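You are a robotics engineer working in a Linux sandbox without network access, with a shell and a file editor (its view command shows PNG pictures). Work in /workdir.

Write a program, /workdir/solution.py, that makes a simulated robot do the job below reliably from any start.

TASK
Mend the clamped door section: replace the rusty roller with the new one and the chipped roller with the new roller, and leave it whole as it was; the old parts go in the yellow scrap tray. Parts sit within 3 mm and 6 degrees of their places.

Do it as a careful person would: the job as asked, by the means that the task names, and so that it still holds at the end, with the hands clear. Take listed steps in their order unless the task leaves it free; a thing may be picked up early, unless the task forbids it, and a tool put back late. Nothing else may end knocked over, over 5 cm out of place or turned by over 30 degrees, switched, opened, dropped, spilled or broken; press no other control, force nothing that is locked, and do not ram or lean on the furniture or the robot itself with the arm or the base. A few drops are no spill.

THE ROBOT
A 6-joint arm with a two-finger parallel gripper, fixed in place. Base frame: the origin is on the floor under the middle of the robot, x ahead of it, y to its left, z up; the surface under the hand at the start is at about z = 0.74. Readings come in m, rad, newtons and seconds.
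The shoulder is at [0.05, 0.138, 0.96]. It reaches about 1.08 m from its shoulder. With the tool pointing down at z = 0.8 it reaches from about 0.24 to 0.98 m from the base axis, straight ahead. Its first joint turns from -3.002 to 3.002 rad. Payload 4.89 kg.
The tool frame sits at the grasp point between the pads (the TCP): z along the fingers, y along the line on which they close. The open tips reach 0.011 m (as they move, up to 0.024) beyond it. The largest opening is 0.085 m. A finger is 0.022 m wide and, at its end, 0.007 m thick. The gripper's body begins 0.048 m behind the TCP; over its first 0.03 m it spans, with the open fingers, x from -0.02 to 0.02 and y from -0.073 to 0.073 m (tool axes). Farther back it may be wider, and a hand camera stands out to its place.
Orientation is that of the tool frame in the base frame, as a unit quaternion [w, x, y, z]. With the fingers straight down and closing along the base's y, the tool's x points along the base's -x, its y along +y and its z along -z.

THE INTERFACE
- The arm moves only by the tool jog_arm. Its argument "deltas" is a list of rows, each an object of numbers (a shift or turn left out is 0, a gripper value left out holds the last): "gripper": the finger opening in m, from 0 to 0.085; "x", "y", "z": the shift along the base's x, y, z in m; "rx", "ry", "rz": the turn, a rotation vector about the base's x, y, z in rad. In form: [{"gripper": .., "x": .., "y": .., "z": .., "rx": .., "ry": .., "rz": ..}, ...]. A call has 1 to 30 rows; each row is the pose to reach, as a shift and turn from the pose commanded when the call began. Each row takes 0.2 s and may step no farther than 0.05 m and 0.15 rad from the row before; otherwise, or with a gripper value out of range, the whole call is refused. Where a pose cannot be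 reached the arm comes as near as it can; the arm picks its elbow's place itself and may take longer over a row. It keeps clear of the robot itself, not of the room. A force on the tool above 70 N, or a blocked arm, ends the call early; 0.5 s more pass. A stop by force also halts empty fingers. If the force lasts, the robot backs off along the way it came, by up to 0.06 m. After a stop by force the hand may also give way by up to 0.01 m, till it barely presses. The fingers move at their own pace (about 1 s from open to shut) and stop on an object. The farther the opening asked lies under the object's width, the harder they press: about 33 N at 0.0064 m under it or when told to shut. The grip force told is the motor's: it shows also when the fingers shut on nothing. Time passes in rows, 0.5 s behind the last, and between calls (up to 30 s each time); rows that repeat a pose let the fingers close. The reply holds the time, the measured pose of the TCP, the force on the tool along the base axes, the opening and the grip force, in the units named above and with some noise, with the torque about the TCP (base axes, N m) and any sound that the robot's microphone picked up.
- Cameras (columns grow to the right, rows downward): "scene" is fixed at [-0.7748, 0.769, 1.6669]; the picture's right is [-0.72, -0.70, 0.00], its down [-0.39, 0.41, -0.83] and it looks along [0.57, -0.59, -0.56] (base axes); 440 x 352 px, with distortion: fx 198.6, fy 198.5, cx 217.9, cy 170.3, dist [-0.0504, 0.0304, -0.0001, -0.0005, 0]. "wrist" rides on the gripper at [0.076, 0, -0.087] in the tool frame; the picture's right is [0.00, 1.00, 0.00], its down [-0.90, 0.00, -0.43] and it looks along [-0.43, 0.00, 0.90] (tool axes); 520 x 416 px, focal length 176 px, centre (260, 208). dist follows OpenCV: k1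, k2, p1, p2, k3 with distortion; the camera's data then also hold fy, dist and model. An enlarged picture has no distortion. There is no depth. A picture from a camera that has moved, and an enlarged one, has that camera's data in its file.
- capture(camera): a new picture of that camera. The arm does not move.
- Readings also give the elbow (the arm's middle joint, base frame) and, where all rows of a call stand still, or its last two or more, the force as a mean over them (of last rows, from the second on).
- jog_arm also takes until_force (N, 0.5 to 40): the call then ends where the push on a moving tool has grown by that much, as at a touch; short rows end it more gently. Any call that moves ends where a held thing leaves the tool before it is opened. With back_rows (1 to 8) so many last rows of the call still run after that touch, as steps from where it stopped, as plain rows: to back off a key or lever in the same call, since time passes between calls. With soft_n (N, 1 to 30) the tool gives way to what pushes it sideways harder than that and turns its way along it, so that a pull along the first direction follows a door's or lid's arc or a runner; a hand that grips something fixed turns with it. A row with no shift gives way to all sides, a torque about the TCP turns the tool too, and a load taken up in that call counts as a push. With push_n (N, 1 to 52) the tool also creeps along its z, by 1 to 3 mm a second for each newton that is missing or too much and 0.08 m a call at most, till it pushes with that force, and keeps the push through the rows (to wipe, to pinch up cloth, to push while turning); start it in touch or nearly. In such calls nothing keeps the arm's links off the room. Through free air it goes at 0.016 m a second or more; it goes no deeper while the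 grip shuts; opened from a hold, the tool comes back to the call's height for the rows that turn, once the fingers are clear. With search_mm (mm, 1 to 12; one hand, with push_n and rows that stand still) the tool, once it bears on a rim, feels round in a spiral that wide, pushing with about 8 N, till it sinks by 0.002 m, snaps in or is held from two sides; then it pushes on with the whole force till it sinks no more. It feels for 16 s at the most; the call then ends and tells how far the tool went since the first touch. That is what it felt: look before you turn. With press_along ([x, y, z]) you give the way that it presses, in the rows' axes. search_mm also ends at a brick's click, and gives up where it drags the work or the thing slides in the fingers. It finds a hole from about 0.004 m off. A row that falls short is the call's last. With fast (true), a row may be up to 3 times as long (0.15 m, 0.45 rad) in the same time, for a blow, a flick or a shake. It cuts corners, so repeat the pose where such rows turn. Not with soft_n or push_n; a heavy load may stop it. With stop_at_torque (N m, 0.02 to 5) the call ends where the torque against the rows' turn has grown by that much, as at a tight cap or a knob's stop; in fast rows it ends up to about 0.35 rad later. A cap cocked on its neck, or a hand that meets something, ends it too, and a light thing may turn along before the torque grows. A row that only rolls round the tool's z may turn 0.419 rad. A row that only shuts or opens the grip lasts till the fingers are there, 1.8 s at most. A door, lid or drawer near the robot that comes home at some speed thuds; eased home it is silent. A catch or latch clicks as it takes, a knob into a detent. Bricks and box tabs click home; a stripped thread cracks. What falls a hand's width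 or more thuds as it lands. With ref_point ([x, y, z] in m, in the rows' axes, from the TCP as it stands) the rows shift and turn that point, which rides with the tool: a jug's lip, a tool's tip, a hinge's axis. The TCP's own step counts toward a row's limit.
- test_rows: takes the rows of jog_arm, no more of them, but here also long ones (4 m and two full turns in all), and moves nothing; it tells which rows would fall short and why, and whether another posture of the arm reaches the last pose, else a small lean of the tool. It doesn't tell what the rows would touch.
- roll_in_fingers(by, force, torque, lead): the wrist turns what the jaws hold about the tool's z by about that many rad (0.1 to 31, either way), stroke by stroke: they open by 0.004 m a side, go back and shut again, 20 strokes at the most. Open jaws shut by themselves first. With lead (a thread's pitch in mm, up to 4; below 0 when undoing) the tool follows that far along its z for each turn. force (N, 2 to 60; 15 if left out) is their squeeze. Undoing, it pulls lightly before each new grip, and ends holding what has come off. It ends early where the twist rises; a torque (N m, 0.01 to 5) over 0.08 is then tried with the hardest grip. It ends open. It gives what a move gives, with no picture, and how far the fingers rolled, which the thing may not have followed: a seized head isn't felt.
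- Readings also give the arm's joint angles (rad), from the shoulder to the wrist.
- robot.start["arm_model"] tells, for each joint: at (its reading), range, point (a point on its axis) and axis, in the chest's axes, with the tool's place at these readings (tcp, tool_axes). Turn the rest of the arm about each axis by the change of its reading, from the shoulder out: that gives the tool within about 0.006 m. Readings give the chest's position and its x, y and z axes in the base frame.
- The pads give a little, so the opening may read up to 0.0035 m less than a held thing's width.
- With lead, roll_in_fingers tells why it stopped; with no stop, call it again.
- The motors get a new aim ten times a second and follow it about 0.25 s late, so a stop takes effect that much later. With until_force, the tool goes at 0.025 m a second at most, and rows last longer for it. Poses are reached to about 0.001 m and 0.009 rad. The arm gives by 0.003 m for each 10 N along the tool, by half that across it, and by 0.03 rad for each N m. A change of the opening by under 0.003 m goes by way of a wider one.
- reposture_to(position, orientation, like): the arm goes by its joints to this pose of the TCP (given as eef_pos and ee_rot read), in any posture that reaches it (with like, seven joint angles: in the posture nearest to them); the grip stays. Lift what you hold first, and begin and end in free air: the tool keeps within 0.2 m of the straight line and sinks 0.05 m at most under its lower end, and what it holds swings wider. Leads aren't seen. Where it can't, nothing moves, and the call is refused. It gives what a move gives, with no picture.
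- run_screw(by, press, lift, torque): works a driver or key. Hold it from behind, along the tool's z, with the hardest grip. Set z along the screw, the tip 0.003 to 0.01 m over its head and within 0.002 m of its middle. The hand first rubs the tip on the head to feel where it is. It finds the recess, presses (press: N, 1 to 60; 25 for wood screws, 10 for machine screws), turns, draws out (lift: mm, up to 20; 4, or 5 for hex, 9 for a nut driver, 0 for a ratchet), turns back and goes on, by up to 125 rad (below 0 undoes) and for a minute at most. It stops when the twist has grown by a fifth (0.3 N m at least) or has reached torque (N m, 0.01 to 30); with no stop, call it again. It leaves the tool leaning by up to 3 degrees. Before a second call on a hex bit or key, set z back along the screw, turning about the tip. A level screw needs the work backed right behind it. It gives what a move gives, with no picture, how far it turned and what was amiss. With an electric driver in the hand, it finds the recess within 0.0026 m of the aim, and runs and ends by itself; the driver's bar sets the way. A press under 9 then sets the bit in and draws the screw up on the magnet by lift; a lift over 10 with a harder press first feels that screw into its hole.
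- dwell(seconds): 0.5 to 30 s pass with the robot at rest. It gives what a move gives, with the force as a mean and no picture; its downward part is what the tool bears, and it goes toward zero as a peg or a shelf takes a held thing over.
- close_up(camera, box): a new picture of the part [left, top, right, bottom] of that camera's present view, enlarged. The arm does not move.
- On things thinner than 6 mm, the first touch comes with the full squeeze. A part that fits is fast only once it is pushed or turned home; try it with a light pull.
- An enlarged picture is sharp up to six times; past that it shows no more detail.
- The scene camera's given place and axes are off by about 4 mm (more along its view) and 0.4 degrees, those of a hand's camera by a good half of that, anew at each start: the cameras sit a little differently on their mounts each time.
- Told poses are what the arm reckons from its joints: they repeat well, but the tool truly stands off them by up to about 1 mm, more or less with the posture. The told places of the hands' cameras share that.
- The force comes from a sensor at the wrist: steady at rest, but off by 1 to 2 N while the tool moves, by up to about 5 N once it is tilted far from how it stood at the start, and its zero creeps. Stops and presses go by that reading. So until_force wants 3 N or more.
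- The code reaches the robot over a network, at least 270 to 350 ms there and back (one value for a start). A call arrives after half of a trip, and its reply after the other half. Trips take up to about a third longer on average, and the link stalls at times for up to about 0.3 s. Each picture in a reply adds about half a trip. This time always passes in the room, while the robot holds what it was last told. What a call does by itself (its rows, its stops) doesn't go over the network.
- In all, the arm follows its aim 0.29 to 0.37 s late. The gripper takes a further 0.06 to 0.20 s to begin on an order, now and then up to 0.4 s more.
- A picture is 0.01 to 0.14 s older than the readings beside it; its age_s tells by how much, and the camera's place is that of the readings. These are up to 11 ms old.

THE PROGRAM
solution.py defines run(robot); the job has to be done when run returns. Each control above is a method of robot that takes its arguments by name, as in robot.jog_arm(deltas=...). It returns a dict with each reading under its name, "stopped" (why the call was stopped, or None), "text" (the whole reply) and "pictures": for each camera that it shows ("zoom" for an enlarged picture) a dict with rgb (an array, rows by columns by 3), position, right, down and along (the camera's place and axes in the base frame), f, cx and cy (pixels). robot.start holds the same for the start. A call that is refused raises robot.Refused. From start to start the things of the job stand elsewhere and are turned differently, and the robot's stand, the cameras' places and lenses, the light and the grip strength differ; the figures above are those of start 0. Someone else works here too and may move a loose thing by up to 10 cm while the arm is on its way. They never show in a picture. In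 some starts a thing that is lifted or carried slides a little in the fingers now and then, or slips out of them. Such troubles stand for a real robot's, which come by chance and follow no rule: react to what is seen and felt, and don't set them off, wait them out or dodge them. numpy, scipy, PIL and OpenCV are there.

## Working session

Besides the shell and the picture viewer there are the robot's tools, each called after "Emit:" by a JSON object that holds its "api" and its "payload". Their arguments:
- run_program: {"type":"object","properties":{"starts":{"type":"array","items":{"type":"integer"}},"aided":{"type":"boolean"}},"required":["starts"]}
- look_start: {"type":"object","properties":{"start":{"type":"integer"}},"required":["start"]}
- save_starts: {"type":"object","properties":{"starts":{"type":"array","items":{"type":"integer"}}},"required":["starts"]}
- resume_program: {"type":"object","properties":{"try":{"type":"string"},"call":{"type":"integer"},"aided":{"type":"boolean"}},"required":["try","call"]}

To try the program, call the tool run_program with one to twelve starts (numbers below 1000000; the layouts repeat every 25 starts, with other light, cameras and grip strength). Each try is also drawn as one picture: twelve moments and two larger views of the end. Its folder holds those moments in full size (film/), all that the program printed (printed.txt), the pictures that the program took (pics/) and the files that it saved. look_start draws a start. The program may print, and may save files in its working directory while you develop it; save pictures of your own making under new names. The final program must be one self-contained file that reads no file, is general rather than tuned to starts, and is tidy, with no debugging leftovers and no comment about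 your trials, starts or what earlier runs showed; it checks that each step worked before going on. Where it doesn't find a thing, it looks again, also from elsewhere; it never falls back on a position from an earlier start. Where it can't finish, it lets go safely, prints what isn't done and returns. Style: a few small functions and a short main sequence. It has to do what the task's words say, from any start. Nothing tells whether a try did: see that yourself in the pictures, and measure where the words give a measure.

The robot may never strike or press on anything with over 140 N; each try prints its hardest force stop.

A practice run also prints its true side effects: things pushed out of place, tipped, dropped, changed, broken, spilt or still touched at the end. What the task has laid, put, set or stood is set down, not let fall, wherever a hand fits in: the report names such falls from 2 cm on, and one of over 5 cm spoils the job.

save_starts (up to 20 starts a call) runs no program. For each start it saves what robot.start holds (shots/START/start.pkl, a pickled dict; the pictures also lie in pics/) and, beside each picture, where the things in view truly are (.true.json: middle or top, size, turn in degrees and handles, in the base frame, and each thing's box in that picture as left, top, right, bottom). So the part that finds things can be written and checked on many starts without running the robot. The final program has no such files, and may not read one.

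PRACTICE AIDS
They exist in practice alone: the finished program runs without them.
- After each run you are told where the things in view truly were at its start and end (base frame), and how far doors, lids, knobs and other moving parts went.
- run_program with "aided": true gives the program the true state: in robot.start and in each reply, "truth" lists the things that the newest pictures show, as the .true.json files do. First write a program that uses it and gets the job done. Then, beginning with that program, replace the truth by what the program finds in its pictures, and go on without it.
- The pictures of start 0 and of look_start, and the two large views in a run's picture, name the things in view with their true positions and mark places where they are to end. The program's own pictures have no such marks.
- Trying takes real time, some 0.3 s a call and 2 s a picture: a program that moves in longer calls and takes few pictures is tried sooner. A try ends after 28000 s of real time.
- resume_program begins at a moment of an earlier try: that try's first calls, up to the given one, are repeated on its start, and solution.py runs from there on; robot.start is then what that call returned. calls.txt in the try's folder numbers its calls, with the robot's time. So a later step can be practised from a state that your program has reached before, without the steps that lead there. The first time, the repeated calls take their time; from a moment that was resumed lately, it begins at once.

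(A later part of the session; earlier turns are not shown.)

```bash
cd /workdir && cat mk.sh mkx.sh && wc -l base.py vis.py job.py && cat base.py
```

```text
#!/bin/bash
cd /workdir
cat base.py vis.py job.py > dev.py
if [ "$1" = final ]; then cp dev.py solution.py; else cat dev.py trace.py log.py > solution.py; fi
python3 -c "import ast;ast.parse(open('solution.py').read())"; wc -l dev.py
#!/bin/bash
cd /workdir
cat base.py vis.py job.py > dev.py
cat dev.py trace.py $1 log.py > solution.py
python3 -c "import ast;ast.parse(open('solution.py').read())"
  221 base.py
  111 vis.py
  725 job.py
 1057 total
"""Mends the clamped door section: both worn rollers out, two new ones in."""
from dataclasses import dataclass, replace
from functools import partial
from itertools import product
from types import SimpleNamespace

import cv2
import numpy as np
from scipy import ndimage
from scipy.optimize import least_squares
from scipy.spatial.transform import Rotation

inv = np.linalg.inv


class Miss(Exception):
    """A step did not work out."""


# ---------------------------------------------------------------- geometry

def frame(x=0.0, y=0.0, z=0.0, yaw=0.0, pitch=0.0, roll=0.0):
    """A pose as a 4 x 4 matrix."""
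    T = np.eye(4)
    T[:3, :3] = Rotation.from_euler("ZYX", [yaw, pitch, roll]).as_matrix()
    T[:3, 3] = x, y, z
    return T


def nudge(step):
    """A pose from a shift and a rotation vector."""
    T = frame(*step[:3])
    T[:3, :3] = Rotation.from_rotvec(step[3:6]).as_matrix()
    return T


def carry(T, points):
    return np.asarray(points, float) @ T[:3, :3].T + T[:3, 3]


def rotvec(T):
    return Rotation.from_matrix(T[:3, :3]).as_rotvec()


def heading(T):
    return np.arctan2(T[1, 0], T[0, 0])


def apart(A, B):
    return np.linalg.norm(A[:3, 3] - B[:3, 3])


def level(T, z, yaw=None):
    """The level pose at height z over T."""
    return frame(T[0, 3], T[1, 3], z, heading(T) if yaw is None else yaw)


def camera_pose(picture):
    T = frame(*picture["position"])
    T[:3, :3] = np.transpose([picture["right"], picture["down"], picture["along"]])
    return T


def line(a, b, z=0.0, gap=0.003):
    """Points along an edge, each as place and tangent."""
    a, b = np.array([*a, z]), np.array([*b, z])
    length = np.linalg.norm(b - a)
    count = max(2, round(length / gap))
    return np.array([[a + (b - a) * (k + 0.5) / count, (b - a) / length] for k in range(count)])


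def box(width, depth, z=0.0, gap=0.003, corner=0.002):
    x, y, c = width / 2, depth / 2, corner
    return np.vstack([line((c - x, s * y), (x - c, s * y), z, gap) for s in (-1, 1)]
                     + [line((s * x, c - y), (s * x, y - c), z, gap) for s in (-1, 1)])


def ring(x, y, radius, z=0.0, count=24):
    turns = np.linspace(0, 2 * np.pi, count, endpoint=False)
    return np.array([[(x + radius * np.cos(t), y + radius * np.sin(t), z), (-np.sin(t), np.cos(t), 0)] for t in turns])


def cloud(x, y, z, gap=0.004):
    """Points that fill a box given by its three ranges."""
    return np.array(list(product(*(np.linspace(a, b, int(abs(b - a) / gap) + 2) for a, b in (x, y, z)))))


# Fingers down and closing along a thing's x, the camera on its -y side.
DOWN = frame(yaw=np.pi / 2, pitch=np.pi)
DOWNWARD = np.array([0.0, 0.0, -1.0])
BENCH = 0.74
# How much wider than a part the fingers open round it.
PLAY = 0.014


# ---------------------------------------------------------------- arm

class Arm:
    """The robot's controls in terms of poses. `load` is the part in the fingers, `hold` its pose in the tool frame."""

    def __init__(self, robot):
        self.robot, self.load, self.hold, self.snapped = robot, None, None, False
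        self.read(robot.start)
        self.aim = self.pose
        joint = np.array(robot.start["arm_model"]["point"]) + robot.start["chest position"]
        axis = np.array(robot.start["arm_model"]["axis"][1])
        flat = joint - np.outer((joint - joint[0]) @ axis, axis)
        self.root, self.offset = joint[0], (joint[5] - joint[0]) @ axis
        self.span = np.linalg.norm(flat[3] - flat[1]) + np.linalg.norm(flat[4] - flat[3])
        self.wrist = np.linalg.norm((joint[6] - joint[5]) @ np.cross(axis, self.pose[:3, 2]))
        self.hand = (self.pose[:3, 3] - joint[5]) @ self.pose[:3, 2]
        self.lens = robot.start["pictures"]["wrist"]
        self.mount = inv(self.pose) @ camera_pose(self.lens)
        self.correction = np.eye(4)

    def read(self, reply):
        """Takes in a reply, keeps track of the load and notices its loss; tells what stopped the call."""
        self.pose = frame(*reply["eef_pos"])
        self.pose[:3, :3] = Rotation.from_quat(np.roll(reply["ee_rot"], -1)).as_matrix()
        self.width = reply["gripper_width"]
        self.snapped |= "snap" in reply.get("text", "")
        if self.load:
            self.load.pose = self.pose @ self.hold
            if self.width < 0.004 or "left the tool" in reply["text"]:
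                name, self.load, self.aim = self.load.name, None, self.pose
                raise Miss(f"the {name} slipped out of the fingers")
        return reply.get("stopped")

    def posture(self, T):
        """How far the arm is stretched (1 is straight) and the last joint's angle at a tool pose."""
        w = T[:3, 3] - self.hand * T[:3, 2] - self.root
        swing = np.arctan2(w[1], w[0]) - np.arcsin(min(1, self.offset / np.hypot(w[0], w[1])))
        axis = np.array([-np.sin(swing), np.cos(swing), 0])
        out = np.cross(T[:3, 2], axis)
        out /= np.linalg.norm(out)
        stretch = np.linalg.norm(w - self.offset * axis - self.wrist * out) / self.span
        return stretch, np.arctan2(out @ T[:3, 1], -out @ T[:3, 0])

    def reaches(self, *poses):
        return all(0.2 < stretch < 0.988 and abs(roll) < 2.98 for stretch, roll in map(self.posture, poses))

    def move(self, goal, step=0.04, gripper=None, **options):
        """Goes straight to a pose, rolling the hand the way round that the last joint allows; tells what stopped it."""
        start = self.aim
        roll = self.posture(goal)[1] - self.posture(start)[1]
        shift = goal[:3, 3] - start[:3, 3]
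        swing = rotvec(goal @ frame(yaw=-roll) @ inv(start))
        count = int(max(np.linalg.norm(shift) / step, (abs(roll) + np.linalg.norm(swing)) / 0.13)) + 1
        path = [nudge([0, 0, 0, *swing * s]) @ start @ frame(yaw=roll * s) for s in np.arange(1, count + 1) / count]
        for k, T in enumerate(path):
            T[:3, 3] = start[:3, 3] + shift * (k + 1) / count
        path.append(path[-1])
        for leg in (path[k:k + 22] for k in range(0, len(path), 22)):
            deltas = (np.r_[(T - self.aim)[:3, 3], rotvec(T @ inv(self.aim))].tolist() for T in leg)
            rows = [dict(zip(("x", "y", "z", "rx", "ry", "rz"), delta)) for delta in deltas]
            if gripper is not None:
                rows[0]["gripper"] = gripper
            stopped = self.read(self.robot.jog_arm(deltas=rows, **options))
            self.aim = leg[-1]
            if stopped or apart(self.aim, self.pose) > 0.01:
                self.aim = self.pose
                return stopped or "the arm fell short"
        # Rows count from the commanded pose, which is not told: the readings pull its estimate along.
        if apart(self.aim, self.pose) < 0.002:
            lag = inv(self.aim) @ self.pose
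            self.aim = self.aim @ nudge(0.35 * np.r_[lag[:3, 3], rotvec(lag)])

    def go(self, goal, gripper=None):
        stopped = self.move(goal, 0.02 if self.load else 0.04, gripper)
        if stopped:
            raise Miss(stopped)

    def feel(self, goal, force, step=0.002):
        """Creeps toward a pose; tells whether something stopped the hand."""
        return self.move(goal, step, until_force=force)

    def grip(self, opening):
        self.read(self.robot.jog_arm(deltas=[{"gripper": opening}, {}, {}]))

    def release(self):
        self.load = None
        self.grip(min(0.085, self.width + PLAY))

    def push_in(self, seat, along, force, slack):
        """Pushes the load along a way into its seat, spiralling on the rim if need be; tells whether it got there."""
        def seated():
            return (seat - self.load.pose)[:3, 3] @ along < slack

        self.snapped = False
        self.feel(frame(*0.008 * along) @ seat @ inv(self.hold), force)
        if not seated():
            self.read(self.robot.jog_arm(deltas=[{}] * 3, push_n=max(8, force), search_mm=5, press_along=along.tolist()))
            self.aim = self.pose
        return seated()

    def rise(self, z):
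        """Goes up to at least that height, drawing in as far as its reach asks for."""
        if self.pose[2, 3] < z - 0.002:
            x, y, _ = self.root - self.aim[:3, 3]
            goals = (frame(share * x, share * y, z - self.aim[2, 3]) @ self.aim for share in np.arange(0, 0.5, 0.01))
            self.go(next(T for T in goals if self.posture(T)[0] < 0.99))

    def hover(self, place, height):
        """Points the hand at a place from that high above it, leaning if need be; tells whether it could."""
        for lean in sorted(np.arange(-0.4, 1.0, 0.1), key=abs):
            T = place @ frame(roll=lean) @ frame(z=height / np.cos(lean)) @ DOWN
            if self.reaches(T):
                self.go(T)
                return True
        return False

    def zoom(self, place, radius):
        """An enlarged picture of what lies round a place."""
        x, y, z = carry(inv(self.pose @ self.mount), place[:3, 3])
        rows, columns = self.lens["rgb"].shape[:2]
        half = np.clip(self.lens["f"] * radius / z, rows / 12, rows / 2) * np.array([columns / rows, 1])
        middle = np.array([self.lens["cx"], self.lens["cy"]]) + self.lens["f"] * np.array([x, y]) / z
        middle = np.clip(middle, half, [columns, rows] - half)
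        window = np.round([*middle - half, *middle + half]).astype(int).tolist()
        return View(self.robot.close_up(camera="wrist", box=window)["pictures"]["zoom"], self.correction)
```

```bash
cd /workdir && cat vis.py
```

```text
# ---------------------------------------------------------------- pictures

class View:
    """A picture with the camera's pose."""

    def __init__(self, picture, correction):
        self.picture, self.rgb = picture, picture["rgb"].astype(np.float32)
        self.f, self.middle = picture["f"], np.array([picture["cx"], picture["cy"]]) - 0.5
        self.camera = camera_pose(picture) @ correction

    def pixel(self, points):
        p = carry(inv(self.camera), points)
        return self.middle + self.f * p[..., :2] / np.maximum(p[..., 2:], 1e-3)

    def sample(self, pixels):
        """The colours at these pixels; NaN outside the picture."""
        grid = pixels.astype(np.float32).reshape(-1, pixels.shape[-2], 2)
        colours = cv2.remap(self.rgb, grid, None, cv2.INTER_LINEAR, borderValue=(np.nan,) * 3)
        return colours.reshape(*pixels.shape[:-1], 3)

    def beside_hand(self, points):
        """The colours at these points; NaN from the fingertips on, where the hand may hide them."""
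        pixels = self.pixel(points)
        pixels[pixels[..., 1] > self.middle[1] + 0.09 * self.f] = -9
        return self.sample(pixels)

    def colours(self, points):
        """The colours at those of the points that are in plain view."""
        colours = self.beside_hand(points)
        return colours[~np.isnan(colours[:, 0])]

    def tint(self, pose, x, y, radius):
        """The usual colour on a circle of a thing's top face."""
        colours = self.sample(self.pixel(carry(pose, ring(x, y, radius)[:, 0])))
        colours = colours[~np.isnan(colours[:, 0])]
        return np.median(colours, 0) + 5 if len(colours) else np.full(3, np.nan)

    def plan(self, plane, radius, cell):
        """The picture down to the fingertips as seen from straight above on a plane, rows along its y."""
        ticks = np.arange(-round(radius / cell), round(radius / cell) + 1) * cell
        x, y = np.meshgrid(ticks, ticks)
        return self.beside_hand(carry(plane, np.dstack([x, y, 0 * x]))), ticks

    def search(self, outline, plane, radius, cell, turns, count=1, spacing=0.01, where=None):
        """The poses on a plane at which an outline best meets the picture's edges; `where` may narrow down the places."""
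        half = int(np.linalg.norm(outline[:, 0], axis=1).max() / cell) + 1
        image, ticks = self.plan(plane, radius + half * cell, cell)
        allowed = where(image)[half:-half, half:-half] if where else True
        image, ticks = np.log(image + 20), ticks[half:]
        gx, gy = (np.nan_to_num(cv2.Sobel(image, -1, *d) / 8) for d in ((1, 0), (0, 1)))
        field = ((gx + 1j * gy) ** 2).sum(2) / ((gx ** 2 + gy ** 2).sum(2) + 0.001)
        field = cv2.GaussianBlur(np.dstack([field.real, field.imag]).astype(np.float32), (0, 0), 0.7)
        scores = []
        for turn in turns:
            place, tangent = (carry(frame(yaw=turn), outline[:, k]) for k in (0, 1))
            across = -(tangent[:, 0] + 1j * tangent[:, 1]) ** 2 / len(outline)
            template = np.zeros((2 * half + 1, 2 * half + 1, 2), np.float32)
            column, row = (np.round(place[:, :2] / cell).astype(int) + half).T
            np.add.at(template, (row, column), np.c_[across.real, across.imag])
            scores.append(cv2.matchTemplate(field, template, cv2.TM_CCORR))
        best, which = np.max(scores, 0) * allowed, np.argmax(scores, 0)
        rows, columns = np.nonzero((best == ndimage.maximum_filter(best, int(spacing / cell))) & allowed)
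        order = np.argsort(-best[rows, columns])[:count]
        return [plane @ frame(ticks[c], ticks[r], 0, turns[which[r, c]]) for r, c in zip(rows[order], columns[order])]

    def edges(self, outline, pose, reach):
        """For each point of an outline: the nearest clear edge across it, the way across, how clear it is,
        and whether the picture shows it."""
        points = carry(pose, outline[:, 0])
        at = self.pixel(points)
        along = self.pixel(carry(pose, outline[:, 0] + 1e-4 * outline[:, 1])) - at
        along /= np.linalg.norm(along, axis=1, keepdims=True)
        across = along[:, ::-1] * (1, -1)
        reach = max(1.5, reach * self.f / np.linalg.norm(points - self.camera[:3, 3], axis=1).min())
        steps = np.arange(-int(2 * reach) - 6, int(2 * reach) + 7) / 2
        lines = at[:, None] + steps[:, None] * across[:, None]
        profile = np.log(np.mean([self.sample(lines + k * along[:, None]) for k in (-1, 0, 1)], 0) + 20)
        slope = np.nan_to_num(np.linalg.norm(ndimage.gaussian_filter1d(profile, 1.6, 1, 1), axis=2)) * 2
        peak = (slope >= np.roll(slope, 1, 1)) & (slope > np.roll(slope, -1, 1)) & (abs(steps) <= reach)
        merit = peak * slope / (slope + 0.03) * np.exp(-(steps / reach) ** 2)
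        k = np.clip(merit.argmax(1), 1, len(steps) - 2)
        a, b, c = (slope[np.arange(len(k)), k + d] for d in (-1, 0, 1))
        offset = steps[k] + np.clip((a - c) / (a - 2 * b + c - 1e-9), -1, 1) / 4
        clear = (merit.max(1) > 0) * b ** 2 / (b ** 2 + 0.015 ** 2)
        return at + offset[:, None] * across, across, clear, ~np.isnan(profile).any((1, 2))


def fit(views, outline, pose, reach=0.004, free=(0, 1, 5)):
    """Draws an outline onto the edges in the views; gives its pose and the share of it that was found."""
    def moved(x):
        step = np.zeros(6)
        step[list(free)] = x
        return pose @ nudge(step)

    def misses(x):
        points = carry(moved(x), outline[:, 0])
        return ((np.vstack([view.pixel(points) for view in views]) - at) * across).sum(1)

    for reach in np.geomspace(reach, 0.0008, 4):
        at, across, clear, shown = map(np.concatenate, zip(*(view.edges(outline, pose, reach) for view in views)))
        x = least_squares(lambda x: np.r_[misses(x) * clear, 20 * x], np.zeros(len(free)), loss="cauchy",
                          f_scale=reach * 600, x_scale=1e-3).x
        share = np.sum(clear * shown * (abs(misses(x)) < 1.5)) / max(shown.sum(), 0.4 * len(outline))
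        pose = moved(x)
    return pose, share


def best_fit(view, outline, guesses, *options):
    return max((fit([view], outline, guess, *options) for guess in guesses), key=lambda found: found[1])
```

```bash
cd /workdir && cat job.py
```

```text
# ---------------------------------------------------------------- the parts
# A thing's pose is that of the middle of its top face. The door's x runs along it, its y into the pockets.

@dataclass(eq=False)
class Part:
    """A thing's size and width in the fingers, how it is known in a picture, and where it was last seen or held."""
    name: str
    size: tuple
    width: float = 0.0
    outline: np.ndarray = None
    cell: float = 0.003
    spacing: float = 0.05
    turns: object = None
    where: object = None
    share: float = 0.55
    test: object = lambda view, pose: True
    free: tuple = (0, 1, 5)
    pose: np.ndarray = None
    view: View = None

    @property
    def body(self):
        x, y, z = self.size
        return np.array([(-x / 2, x / 2), (-y / 2, y / 2), (-z, 0)])


def yellow(colours, depth=1.5):
    red, green, blue = np.moveaxis(colours, -1, 0)
    return (green > depth * blue) & (red > 0.85 * green) & (red < 1.6 * green)


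def brass_patches(plan):
    """Where a plan in millimetres shows a patch of brass as large as a rivet's head."""
    brass = yellow(plan, 1.95).astype(float)
    return (ndimage.uniform_filter(brass, 9) > 0.6) & (ndimage.uniform_filter(brass, 29) < 0.33)


def lone_things(plan):
    """Where a plan shows something of a roller's size with little but plain bench round it."""
    edges = 1.0 - (ndimage.gaussian_gradient_magnitude(np.log(plan.mean(2) + 20), 0.7) < 0.035)
    near, far = (ndimage.uniform_filter(edges, cells) * cells ** 2 for cells in (44, 62))
    return (near > 0.72 * far) & (near > 60)


def is_head(view, pose):
    """Brass with no brass round it."""
    around = yellow(view.colours(carry(pose, ring(0, 0, 0.013)[:, 0])))
    return yellow(view.tint(pose, 0, 0, 0.003)) and around.sum() < 0.2 * len(around)


def is_lying_rivet(view, pose):
    return is_head(view, pose) and view.tint(pose, -0.02, 0, 0.0015).mean() > 0.55 * np.median(view.rgb)


def is_new_roller(view, pose):
    """Bare metal, with a dark rivet hole and a brass axle."""
    face, hole, axle = view.tint(pose, 0, 0, 0.02), view.tint(pose, 0, 0.0105, 0.0028), view.tint(pose, 0, -0.0135, 0.0015)
    warmth = (axle[0] / axle[2]) / (face[0] / face[2])
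    return face.max() < 1.4 * face.min() and hole.sum() < 0.62 * face.sum() and 1.5 < warmth < 3


def is_worn_roller(view, pose, rusty):
    face, hole = view.tint(pose, 0, 0, 0.02), view.tint(pose, 0, 0.0105, 0.0028)
    return hole.sum() < 0.8 * face.sum() and (face[0] > 1.4 * face[2]) == rusty and not is_new_roller(view, pose)


def is_on_edge(view, pose, door):
    """A narrow face, off the door, its clamps and the tray, whose long edges stop at both ends."""
    def shown(*lines):
        return view.edges(np.vstack(lines), pose, 0.005)[2].mean()

    along, across, _ = carry(inv(door), pose[:3, 3])
    return not (abs(along) < 0.24 and -0.03 < across < 0.09) and not yellow(view.tint(pose, 0, 0, 0.035), 1.3) and all(
        shown(*(line((2 * x, y), (3 * x, y)) for y in (-0.0095, 0.0095))) < 0.65 < shown(line((x, -0.008), (x, 0.008)))
        for x in (-0.0235, 0.0235))


def is_tray(view, pose):
    """Yellow inside the rim and none round it."""
    rings = box(0.112, 0.152, -0.012)[:, 0], box(0.17, 0.21, -0.015)[:, 0]
    inside, outside = (yellow(view.colours(carry(pose, points[points[:, 1] < 0.04]))) for points in rings)
    return inside.sum() > 0.8 * len(inside) and outside.sum() < 0.2 * len(outside)


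def is_block(view, pose):
    """Wood with two dark holes."""
    face = view.tint(pose, 0, 0, 0.012)
    return face[0] > 1.2 * face[2] and all(view.tint(pose, x, 0, 0.0025).sum() < 0.7 * face.sum() for x in HOLES)


def is_strip(view, pose):
    """An even grey band that stops at both ends."""
    before, left, middle, right, after = (view.tint(pose, x, 0, 0.005).mean() for x in (-0.215, -0.14, 0, 0.14, 0.215))
    steps = abs(np.log([left / middle, right / middle, left / before, right / after]))
    return middle > 0.5 * np.median(view.rgb) and steps[:2].max() < 0.3 and steps[2:].min() > 0.15


def shows_grooves(view, pose):
    groove, land = (view.colours(carry(pose, list(product(np.arange(-0.18, 0.18, 0.002), np.add(GROOVES, y), [0])))).sum(1)
                    for y in (0, 0.003))
    return len(groove) > 20 and np.percentile(groove, 80) < 0.9 * np.median(land)


HOLES = (-0.022, 0.022)
GROOVES = (-0.006, 0, 0.006)
HALF_ROUND = np.radians(range(-90, 90, 2))

NEW = Part("new roller", (0.052, 0.045, 0.019), 0.052, cell=0.0015, turns=np.radians(range(0, 360, 6)), test=is_new_roller,
           outline=np.vstack([box(0.052, 0.045, corner=0.003),
                              ring(0, 0.0105, 0.0039, count=30), ring(0, -0.0135, 0.0035, count=16)]))
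RUSTY = replace(NEW, name="rusty roller", share=0.78, test=partial(is_worn_roller, rusty=True))
CHIPPED = replace(RUSTY, name="chipped roller", test=partial(is_worn_roller, rusty=False))
ON_EDGE = Part("roller on edge", (0.06, 0.019, 0.05), 0.019, cell=0.0015, turns=HALF_ROUND[::2], where=lone_things,
               share=0.75, outline=box(0.047, 0.019, gap=0.0015, corner=0.001))

RIVET = Part("rivet", (0.014, 0.014, 0.037), 0.014, cell=0.001, spacing=0.02, turns=[0], where=brass_patches,
             share=0.85, free=(0, 1), outline=ring(0, 0, 0.007, -0.005, 40))
# A lying rivet's pose is that of the middle of its head, with the shaft toward -x.
LYING_RIVET = replace(
    RIVET, name="fallen rivet", size=(0.064, 0.014, 0.0078), turns=np.radians(range(0, 360, 8)), free=(0, 1, 5),
    share=0.72, test=is_lying_rivet, outline=np.vstack([edge for s in (-1, 1) for edge in (
        line((0.0055, 0), (0.0055, s * 0.005), 0, 0.001), line((-0.0055, s * 0.007), (0.004, s * 0.007), 0, 0.001),
        line((-0.0055, s * 0.004), (-0.0055, s * 0.007), 0, 0.001),
        line((-0.029, s * 0.003), (-0.008, s * 0.003), -0.003, 0.001))]))

TRAY = Part("scrap tray", (0.124, 0.164, 0.03), spacing=0.12, turns=HALF_ROUND, test=is_tray,
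            outline=box(0.124, 0.164, gap=0.005, corner=0.008))
BLOCK = Part("rivet block", (0.09, 0.044, 0.03), cell=0.0015, spacing=0.09, turns=HALF_ROUND[::2], test=is_block,
             outline=np.vstack([box(0.09, 0.044, gap=0.005, corner=0.004)] + [ring(x, 0, 0.004) for x in HOLES]))

STRIP = Part("cover strip", (0.38, 0.024, 0.014), 0.024, turns=np.radians(range(-90, 90)), test=is_strip,
             outline=np.vstack([box(0.38, 0.024, gap=0.004, corner=0.004)]
                               + [line((x, -0.008), (x, 0.008), gap=0.0008) for x in (-0.19, 0.19)]))
GROOVED_STRIP = replace(STRIP, test=shows_grooves, outline=np.vstack([STRIP.outline] + [
    line((-0.184, y + side), (0.184, y + side), gap=0.008) for y in GROOVES for side in (-0.0007, 0.0007)]))

DOOR = Part("door section", (0.46, 0.06, 0.052), spacing=0.46, turns=np.radians(range(-20, 21)), free=(0, 1, 2, 5),
            outline=np.vstack([line((-0.23, -0.021), (0.23, -0.021), gap=0.006)] + [edge for s in (-1, 1) for edge in (
                line((s * 0.23, -0.021), (s * 0.23, 0.024), gap=0.002), line((s * 0.204, 0.024), (s * 0.23, 0.024)),
                line((s * 0.204, 0.024), (s * 0.204, 0.038), gap=0.002), line((s * 0.12, 0.038), (s * 0.204, 0.038)),
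                line((s * 0.067, 0.027), (s * 0.067, 0.07), 0.005), line((s * 0.093, 0.027), (s * 0.093, 0.07), 0.005))]))
DOOR_TOP = BENCH + DOOR.size[2]
# The height at which the hand and what it holds pass over the door.
CLEAR = DOOR_TOP + 0.06
# The door with its strip, clamps, feet and rollers, as boxes.
DOOR_SOLIDS = np.array([[(-0.23, 0.23), (-0.021, 0.024), (-0.03, 0)], [(-0.204, 0.204), (-0.021, 0.038), (-0.03, 0)],
                        [(-0.19, 0.19), (-0.012, 0.012), (0, 0.014)]]
                       + [[(x - 0.013, x + 0.013), (0.027, 0.072), (-0.03, 0.013)] for x in (-0.08, 0.08)]
                       + [[(x - 0.04, x + 0.04), (-0.025, 0.08), (-0.052, -0.027)] for x in (-0.08, 0.08)]
                       + [[(x - 0.026, x + 0.026), (-0.043, 0), (-0.024, -0.005)] for x in (-0.165, 0.165)])
# The tool's pose on a part.
STRIP_GRIP = frame(z=0.012, yaw=np.pi / 2) @ DOWN
RIVET_GRIP = frame(z=0.0155) @ DOWN
WHEEL_GRIP = frame(0, -0.0235, 0.0045) @ DOWN


def fingertip(opening):
    """How far the fingers reach beyond the tool point."""
    return np.interp(opening, [0, 0.03, 0.052, 0.064, 0.085], [0.0244, 0.024, 0.0213, 0.019, 0.0115])


def fingers(opening):
    """Points of the fingers and their linkage in the tool frame."""
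    y = opening / 2
    return np.vstack([cloud((-0.011, 0.011), (s * y, s * (y + 0.012)), (-0.024, fingertip(opening))) for s in (-1, 1)]
                     + [cloud((-0.015, 0.015), (-y - 0.033, y + 0.033), (-0.09, -0.024), 0.01)])


def hand(opening):
    """Points of the fingers, the hand's body and its camera."""
    return np.vstack([fingers(opening), cloud((-0.054, 0.04), (-0.04, 0.04), (-0.2, -0.08), 0.02),
                      cloud((0.04, 0.098), (-0.015, 0.015), (-0.115, -0.08), 0.015)])


# ---------------------------------------------------------------- finding things

def spot(view, part, near, radius):
    """The pose of the nearest such part that a picture shows round a place, or None."""
    found = [best_fit(view, part.outline, [guess @ frame(y=k * part.cell) for k in (0, -2, 2)], 2 * part.cell, part.free)
             for guess in view.search(part.outline, near, radius, part.cell, part.turns, 6, part.spacing, part.where)]
    return min((pose for pose, share in found if share > part.share and part.test(view, pose)),
               key=lambda T: apart(T, near), default=None)


def look(arm, part, place):
    """Follows up a part seen round a place till it has a picture from right above it; tells whether it got one."""
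    for _ in range(3):
        if not arm.hover(place, BENCH + 0.3 - place[2, 3]):
            break
        view = arm.zoom(place, max(0.2, 0.55 * part.size[0]))
        pose = spot(view, part, place, 0.22)
        if pose is None:
            break
        if apart(pose, place) < 0.03:
            part.pose, part.view = pose, view
            return True
        place = level(pose, place[2, 3], heading(place))
    return False


def ground(site, pose):
    """The height of what lies under a place: the door or the bench."""
    x, y, _ = carry(inv(site.door), pose[:3, 3])
    return DOOR_TOP if abs(x) < 0.23 and -0.025 < y < 0.04 else BENCH


def locate(arm, site, *guises):
    """Looks for a part where it was last, on the door, then all over the bench; gives the guise in which it is found."""
    last = guises[0].pose
    x = carry(inv(site.door), last[:3, 3])[0]
    places = [(last, BENCH), (site.door @ frame(np.clip(x, -0.15, 0.15)), DOOR_TOP)]
    for grid in (product((-0.33, 0, 0.33), (0.12, -0.18)), product((-0.5, -0.17, 0.17, 0.5), (0.2, -0.05))):
        places += sorted(((site.door @ frame(x, y), BENCH) for x, y in grid), key=lambda place: apart(place[0], last))
    arm.rise(CLEAR + 0.04)
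    for (place, floor), part in product(places, guises):
        if look(arm, part, level(place, floor + part.size[2], heading(site.door))) and ground(site, part.pose) == floor:
            return part
    raise Miss(f"no {guises[0].name} was found")


def find_door(arm):
    """Sweeps the bench for the door section; gives its rough pose."""
    door, whole = replace(DOOR), np.vstack([DOOR.outline, STRIP.outline + [(0, 0, STRIP.size[2]), (0, 0, 0)]])
    x, y, _ = arm.pose[:3, 3] - arm.root
    arm.rise(BENCH + 0.3)
    for bearing in sorted((-1.0, -0.5, 0, 0.5, 1.0), key=lambda bearing: abs(bearing - np.arctan2(y, x))):
        front = frame(*arm.root[:2], 0, bearing - np.pi / 2)
        arm.move(front @ frame(0, 0.5, BENCH + 0.41, roll=0.35) @ DOWN, gripper=0.085)
        plane = front @ frame(0, 0.65, DOOR_TOP)
        if look(arm, door, arm.zoom(plane, 1).search(whole, plane, 0.45, 0.005, HALF_ROUND)[0]):
            return level(door.pose, DOOR_TOP)
    raise Miss("the door section was not found")


def calibrate(arm, block):
    """Finds how the camera sits on its mount from three views of the rivet block; gives the block's pose."""
    holes = [(x, 0, 0) for x in HOLES]
    pictures, seen = [], []
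    for turn, height in ((0, 0.1), (1.5, 0.1), (-1.5, 0.06)):
        arm.hover(block @ frame(yaw=turn), height)
        view = arm.zoom(block, 0.05)
        pose = view.search(BLOCK.outline, block, 0.03, 0.001, np.radians([-4, 0, 4]))[0]
        pose, _ = fit([view], BLOCK.outline, pose, 0.003, (0, 1, 2, 5))
        pictures.append(view.picture)
        seen.append(view.pixel(carry(pose, holes)))

    def misses(x):
        points = carry(block @ frame(x[6], x[7], 0, x[8]), holes)
        pixels = [View(picture, nudge(x)).pixel(points) for picture in pictures]
        return np.r_[np.ravel(pixels) - np.ravel(seen), x[:3] / 0.005, x[3:6] / 0.008]

    result = least_squares(misses, np.zeros(9), x_scale=1e-3)
    if abs(result.fun).max() > 4:
        raise Miss("the views of the rivet block disagree")
    arm.correction = nudge(result.x)
    return block @ frame(*result.x[6:8], 0, result.x[8])


def spot_end(view, part, guess, x):
    """Where the point at x along the strip or the door is in a close picture."""
    outline = part.outline - [(x, 0, 0), (0, 0, 0)]
    outline = outline[abs(outline[:, 0, 0]) < 0.06]
    pose, _ = best_fit(view, outline, view.search(outline, guess @ frame(x), 0.016, 0.0004, [0], 8, 0.003), 0.0012)
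    return pose[:3, 3]


def measure(arm, part, guess):
    """The exact pose of the strip or the door, and the close pictures of its ends from which it comes."""
    arm.rise(CLEAR + 0.04)
    views = {}
    for x in sorted((-0.18, 0.18), key=lambda x: apart(guess @ frame(x), arm.pose)):
        arm.hover(guess @ frame(x), 0.1)
        views[x] = arm.zoom(guess @ frame(x), 0.06)
    left, right = (spot_end(views[x], part, guess, x) for x in sorted(views))
    pose, share = fit(views.values(), part.outline, frame(*(left + right) / 2, np.arctan2(*(right - left)[1::-1])), 0.0012)
    whole = share > 0.7 and abs(np.linalg.norm(right - left) - 0.36) < 0.004
    if not whole or not all(part.test(view, pose) for view in views.values()):
        raise Miss(f"the {part.name} does not lie as it should")
    return pose, list(views.values())


def recheck(arm, part):
    """A last look at a small part from just above it."""
    view = arm.zoom(part.pose, 0.7 * part.size[0])
    pose, share = fit([view], part.outline, part.pose, 0.003, part.free)
    if share < 0.5 or not part.test(view, pose):
        raise Miss(f"the {part.name} is not where it was")
    part.pose = pose


def seen_hold(arm):
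    """The load's pose in the tool frame, as the camera sees it."""
    pose, _ = fit([arm.zoom(arm.load.pose, 0.04)], arm.load.outline, arm.load.pose, 0.003)
    return inv(arm.pose) @ pose


# ---------------------------------------------------------------- room for the hand

def elbow_room(view, door, middle, radius, own=()):
    """From a picture, a function that tells how far some points stay from all that stands round a place.
< truncated lines 303-371 >
...y(pose, cloud((-0.02, 0.02), (-0.02, 0.02), (-0.008, -0.008)))
    return 1 - yellow(view.colours(points)).sum() / len(points)


def tray_place(arm, site):
    """A pose in the free half of the tray, tipped up as far as the arm's reach asks for."""
    view = locate(arm, site, site.tray).view
    flat = min((site.tray.pose @ frame(0, y, -0.007) for y in (0.033, -0.031)), key=lambda T: max(covered(view, T), 0.2))
    heel = frame(0, -0.0225, -0.019)
    for lean in np.arange(0, 0.9, 0.05):
        pose = flat @ heel @ frame(roll=lean) @ inv(heel)
        if arm.reaches(pose @ WHEEL_GRIP, frame(z=0.09) @ pose @ WHEEL_GRIP):
            return pose
    raise Miss("the scrap tray is out of reach")


# ---------------------------------------------------------------- handling

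def travel(arm, goal, height=CLEAR, gripper=None):
    """Goes up, over at that height, and down to a pose."""
    arm.rise(height)
    arm.go(frame(z=max(0, height - goal[2, 3])) @ goal, gripper)
    arm.go(goal)


def take(arm, part, grip, last_look=False, doubt=0.0):
    """Comes down on a part and grips it; doubt is by how much its place and width may be off."""
    travel(arm, frame(z=0.035 if last_look else 0.055) @ part.pose @ grip, gripper=part.width + PLAY + 2 * doubt)
    if last_look:
        recheck(arm, part)
        arm.go(frame(z=0.03) @ part.pose @ grip)
    arm.feel(part.pose @ grip, 6, 0.003)
    if apart(arm.pose, part.pose @ grip) > 0.006:
        raise Miss(f"the fingers met something on their way to the {part.name}")
    arm.grip(0)
    if abs(arm.width - part.width) > 0.005 + doubt:
        raise Miss(f"the {part.name} is not in the fingers")
    # The fingers centre and square the part between them; what it is off by along their faces stays.
    off = inv(arm.pose) @ part.pose @ grip
    arm.load, arm.hold = part, nudge([off[0, 3], 0, off[2, 3], 0, rotvec(off)[1], 0]) @ inv(grip)


def pull(arm, goal, step):
    """Draws the load out of its seat, and lets go of it if it is stuck."""
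    if arm.feel(goal, 35, step):
        name = arm.load.name
        arm.release()
        raise Miss(f"the {name} is stuck")


def set_down(arm, pose):
    """Lowers the load to a pose till it bears on something, and lets go."""
    goal = pose @ inv(arm.hold)
    travel(arm, frame(z=0.025) @ goal)
    if not arm.feel(frame(z=-0.012) @ goal, 3, 0.0015):
        raise Miss(f"the {arm.load.name} found nothing to rest on")
    arm.release()
    arm.go(arm.aim @ frame(z=-0.02))
    arm.rise(CLEAR)


def grip_strip(arm, site, doubt=0.0):
    """Grips the strip's middle; close before the door, the hand keeps as far off it as the open fingers need."""
    y = (inv(site.door) @ site.strip.pose)[1, 3]
    if -0.061 - doubt < y < -0.04:
        site.strip.pose = frame(*(-0.061 - doubt - y) * site.door[:3, 1]) @ site.strip.pose
    take(arm, site.strip, STRIP_GRIP, doubt=doubt)


def relocate_strip(arm, site):
    locate(arm, site, site.strip)


def lay_strip_flat(arm, site):
    """Brings a fallen strip to its parking place, and tips it over if it is on its side."""
    grip_strip(arm, site, 0.007)
    on_side = arm.width < 0.019
    set_down(arm, site.parking)
    if on_side:
        upright = replace(site.strip, width=0.014, pose=site.parking @ frame(z=0.01))
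        take(arm, upright, frame(z=0.004) @ STRIP_GRIP, doubt=0.003)
        set_down(arm, site.parking @ frame(z=0.008, roll=-0.8))
    site.strip.pose = site.parking


def flip_strip(arm, site):
    """Hangs the strip from one end, lays it on its other face as it pivots between the pads, and swaps its ends back."""
    def by_end(x, z, lean):
        return frame(x, 0, z, pitch=lean) @ frame(z=0.012) @ STRIP_GRIP

    take(arm, site.strip, by_end(-0.165, -0.005, -0.7), doubt=0.003)
    arm.rise(BENCH + 0.42)
    for lean in np.linspace(-0.7, 1.05, 8):
        arm.go(site.parking @ by_end(-0.185, 0.39, lean))
    for slope in np.linspace(0.2, 1.5, 11):
        x, z = 0.36 * np.sin(slope) + 0.04 * slope - 0.25, 0.36 * np.cos(slope) - 0.014
        arm.go(site.parking @ by_end(x, z, min(1.05, 2 * np.cos(slope))))
    arm.feel(frame(z=-0.03) @ arm.aim, 5)
    arm.release()
    site.strip.pose = site.parking
    grip_strip(arm, site, 0.007)
    set_down(arm, site.parking @ frame(yaw=np.pi))
    site.strip.pose = site.parking


def find_strip(arm, site):
    """Measures the loose strip; one that is not in its place with the grooves up is sought and put right."""
    for remedy in (relocate_strip, lay_strip_flat, flip_strip, None):
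        try:
            guess = level(site.strip.pose, ground(site, site.strip.pose) + STRIP.size[2])
            site.strip.pose, _ = measure(arm, GROOVED_STRIP, guess)
            return
        except Miss:
            if remedy is None:
                raise
            remedy(arm, site)


def take_strip(arm, site):
    if apart(site.strip.pose, site.strip_seat) > 0.002:
        find_strip(arm, site)
    grip_strip(arm, site)
    pull(arm, frame(z=0.02) @ arm.aim, 0.003)


def find_roller(arm, site, roller):
    """Finds a loose roller; where none lies flat, one that stands on edge is laid over on free bench."""
    try:
        locate(arm, site, roller)
    except Miss:
        standing = locate(arm, site, replace(ON_EDGE, pose=roller.pose, test=partial(is_on_edge, door=site.door)))
        clearance = elbow_room(standing.view, site.door, standing.pose, 0.16, [(standing.pose, standing.body)])
        options = [(standing.pose @ frame(yaw=turn) @ DOWN, 0) for turn in (-np.pi / 2, np.pi / 2)]
        grip = inv(standing.pose) @ roomiest(arm, clearance, hand(0.045), options, 0.012)
        roller.pose = free_place(arm, site.door, standing, grip, (0, -0.12))
        take(arm, standing, grip, doubt=0.005)
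        pull(arm, frame(z=0.01) @ arm.aim, 0.002)
        set_down(arm, roller.pose @ frame(z=-0.008, roll=0.8))
        locate(arm, site, roller)


def take_loose_roller(arm, site, roller, pocket):
    """Takes a roller by its wheel end; one that lies elsewhere or askew is first laid before the pocket."""
    for _ in range(3):
        find_roller(arm, site, roller)
        with_wheel = roller.body + [(0, 0), (-0.01, 0), (0, 0)]
        clearance = elbow_room(roller.view, site.door, roller.pose, 0.16, [(roller.pose, with_wheel)])
        off, tool = inv(pocket) @ roller.pose, roller.pose @ WHEEL_GRIP
        if (abs(off[0, 3]) < 0.2 and off[1, 3] < 0 and abs(heading(off)) < 0.9 and arm.reaches(tool)
                and clearance(carry(tool, fingers(roller.width + PLAY))) > 0.003):
            return take(arm, roller, WHEEL_GRIP, last_look=True)
        grip = loose_grip(arm, clearance, roller)
        place = free_place(arm, site.door, roller, grip, ((inv(site.door) @ pocket)[0, 3], -0.12), (0, -0.8, 0.8, -1.6, 1.6))
        arm.go(frame(z=0.16) @ roller.pose @ grip, roller.width + PLAY)
        take(arm, roller, grip, last_look=True)
        set_down(arm, place)
    raise Miss(f"the {roller.name} could not be laid ready")


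def take_fallen_rivet(arm, site, rivet):
    """Takes a standing rivet as it is and a lying one at a slant, to stand it up; if need be it goes to free bench first."""
    def by_head(lean, turn=-np.pi / 2):
        return frame(pitch=lean) @ frame(-0.0092 * np.sin(lean), 0, 0.0188, turn) @ DOWN

    def is_loose(view, pose):
        return is_head(view, pose) and all(apart(level(pose, DOOR_TOP), end.rivet_seat) > 0.027 for end in site.ends)

    lying, standing, points = replace(LYING_RIVET, pose=rivet.pose), replace(RIVET, test=is_loose), hand(rivet.width + PLAY)
    for _ in range(3):
        found = locate(arm, site, lying, standing)
        rivet.pose = found.pose
        if found is standing:
            return take(arm, rivet, RIVET_GRIP)
        clearance = elbow_room(lying.view, site.door, lying.pose, 0.2, [(lying.pose, lying.body)])
        tool = lying.pose @ by_head(0.7)
        if arm.reaches(tool, frame(z=0.12) @ tool) and clearance(carry(tool, points)) > 0.003:
            take(arm, lying, by_head(0.7))
            arm.load, arm.hold = rivet, arm.hold @ frame(0.0055, 0, 0.0009, pitch=np.radians(81)) @ frame(yaw=-np.pi / 2)
            return
        options = [(lying.pose @ by_head(lean, turn), 0.005 * abs(lean))
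                   for lean in (-0.5, 0, 0.5) for turn in (-np.pi / 2, np.pi / 2)]
        grip = inv(lying.pose) @ roomiest(arm, clearance, points, options, 0.012)
        place = free_place(arm, site.door, lying, grip, (0, -0.14), (0, np.pi))
        take(arm, lying, grip)
        set_down(arm, place)
    raise Miss("the rivet could not be laid ready")


def find_rivet(arm, site, end):
    """The hole that a rivet is in; one that has fallen is stood in the block."""
    for hole in sorted((end.rivet_seat, site.stand), key=lambda hole: apart(hole, end.rivet.pose)):
        if apart(hole, end.rivet.pose) < 0.003:
            return hole
        arm.rise(CLEAR + 0.04)
        if arm.hover(hole, 0.1) and yellow(arm.zoom(hole, 0.04).tint(hole, 0, 0, 0.004), 1.9):
            return hole
    take_fallen_rivet(arm, site, end.rivet)
    let_go(arm, site)
    return site.stand


def draw_rivet(arm, rivet, hole):
    rivet.pose = hole
    take(arm, rivet, RIVET_GRIP)
    pull(arm, frame(z=0.03) @ arm.aim, 0.004)


def push_rivet(arm, hole, force):
    travel(arm, frame(z=0.034) @ hole @ inv(arm.hold), CLEAR + 0.015)
    if not arm.push_in(hole, DOWNWARD, force, 0.013):
        raise Miss("the rivet did not go into its hole")


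def let_go(arm, site):
    """Puts down safely what is still held."""
    if not arm.load:
        return
    if arm.load.name == RIVET.name:
        push_rivet(arm, site.stand, 5)
        arm.release()
    elif arm.load.name == STRIP.name:
        set_down(arm, site.parking)
    else:
        set_down(arm, free_place(arm, site.door, arm.load, inv(arm.hold), ((inv(site.door) @ arm.pose)[0, 3], -0.12)))


# ---------------------------------------------------------------- the steps
# Each step can be begun again after a miss, with or without its part in the fingers.

def survey(arm, site):
    """Finds the door, the rivet block, a parking place for the strip and the rusty end."""
    site.door = find_door(arm)
    block = replace(BLOCK, pose=site.door @ frame(-0.3, -0.05))
    locate(arm, site, block)
    site.stand = calibrate(arm, block.pose) @ frame(HOLES[1], 0, 0.011)
    site.door, views = measure(arm, DOOR, site.door)
    site.strip_seat = site.door @ frame(z=0.014)
    site.strip.pose, site.tray.pose = site.strip_seat, site.door @ frame(0.3)
    site.parking = free_place(arm, site.door, STRIP, STRIP_GRIP, (0, -0.26))

    def redness(pocket):
        red, green, _ = min(views, key=lambda view: apart(view.camera, pocket)).tint(pocket, 0, -0.0165, 0.004)
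        return red / green

    pockets = sorted((site.door @ frame(x, -0.0105, -0.005) for x in (-0.165, 0.165)), key=redness, reverse=True)
    for end, pocket in zip(site.ends, pockets):
        end.pocket, end.rivet_seat = pocket, pocket @ frame(0, 0.0105, 0.016)
        end.worn.pose, end.new.pose, end.rivet.pose = pocket, site.door @ frame(-0.25, 0.1), end.rivet_seat


def park_strip(arm, site):
    if not arm.load:
        take_strip(arm, site)
    set_down(arm, site.parking)


def park_rivet(arm, site, end):
    let_go(arm, site)
    if find_rivet(arm, site, end) is end.rivet_seat:
        draw_rivet(arm, end.rivet, end.rivet_seat)
        let_go(arm, site)


def scrap_roller(arm, site, end):
    place = tray_place(arm, site)
    if not arm.load and apart(end.worn.pose, end.pocket) < 0.025:
        take(arm, end.worn, WHEEL_GRIP)
        pull(arm, end.pocket @ frame(y=-0.045) @ inv(arm.hold), 0.003)
    elif not arm.load:
        take_loose_roller(arm, site, end.worn, end.pocket)
    travel(arm, frame(z=0.08) @ place @ inv(arm.hold))
    tray = site.tray.pose
    if not is_tray(arm.zoom(tray, 0.2), tray):
        raise Miss("the scrap tray has moved")
    set_down(arm, place)
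    view = locate(arm, site, site.tray).view
    if covered(view, site.tray.pose @ inv(tray) @ level(place, tray[2, 3] - 0.007)) < 0.4:
        raise Miss(f"the {end.worn.name} is not in the tray")


def insert_roller(arm, site, end):
    let_go(arm, site)
    take_loose_roller(arm, site, end.new, end.pocket)
    gripped = seen_hold(arm)
    seat = end.pocket @ frame(z=0.0008)
    mouth = seat @ frame(y=-0.04) @ inv(arm.hold)
    travel(arm, mouth, mouth[2, 3] + 0.004)
    if apart(seen_hold(arm), gripped) > 0.001:
        raise Miss("the new roller has slid in the fingers")
    if not arm.push_in(seat, seat[:3, 1], 6, 0.003):
        arm.go(mouth)
        raise Miss("the new roller did not go into its pocket")
    arm.release()


def refit_rivet(arm, site, end):
    let_go(arm, site)
    draw_rivet(arm, end.rivet, find_rivet(arm, site, end))
    push_rivet(arm, end.rivet_seat, 20)
    if not arm.snapped:
        raise Miss("the rivet did not snap home")
    arm.release()


def refit_strip(arm, site):
    let_go(arm, site)
    take_strip(arm, site)
    for turn in (0, 0.007, -0.007):
        seat = site.strip_seat @ frame(yaw=turn)
        travel(arm, frame(z=0.02) @ seat @ inv(arm.hold))
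        if arm.push_in(seat, DOWNWARD, 12, 0.005) and arm.snapped:
            break
    else:
        raise Miss("the cover strip did not snap home")
    arm.release()
    site.strip.pose, _ = measure(arm, GROOVED_STRIP, site.strip_seat)
    if apart(site.strip.pose, site.strip_seat) > 0.002:
        raise Miss("the cover strip sits askew")


def withdraw(arm, site):
    let_go(arm, site)
    arm.rise(BENCH + 0.3)


def insist(arm, site, step, *arguments):
    """Tries a step till it works, a few times at most; tells whether it did."""
    for attempt in range(6):
        try:
            if attempt:
                if not arm.load:
                    arm.release()
                arm.rise(CLEAR)
            step(arm, site, *arguments)
            return True
        except (Miss, arm.robot.Refused) as miss:
            print(f"Miss: {miss}")
    return False


def run(robot):
    arm = Arm(robot)
    ends = [SimpleNamespace(worn=replace(worn), new=replace(NEW), rivet=replace(RIVET)) for worn in (RUSTY, CHIPPED)]
    site = SimpleNamespace(ends=ends, strip=replace(STRIP), tray=replace(TRAY))
    steps = [("find the door section", survey), ("take off the cover strip", park_strip)]
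    for end in ends:
        steps += [(f"draw the {end.worn.name}'s rivet", park_rivet, end),
                  (f"put the {end.worn.name} in the tray", scrap_roller, end),
                  ("slide a new roller in", insert_roller, end),
                  ("push its rivet home", refit_rivet, end)]
    steps.append(("put the cover strip back", refit_strip))
    while steps and insist(arm, site, *steps[0][1:]):
        steps.pop(0)
    insist(arm, site, withdraw)
    print("Not done: " + "; ".join(step[0] for step in steps) if steps else "The door section is mended.")
```

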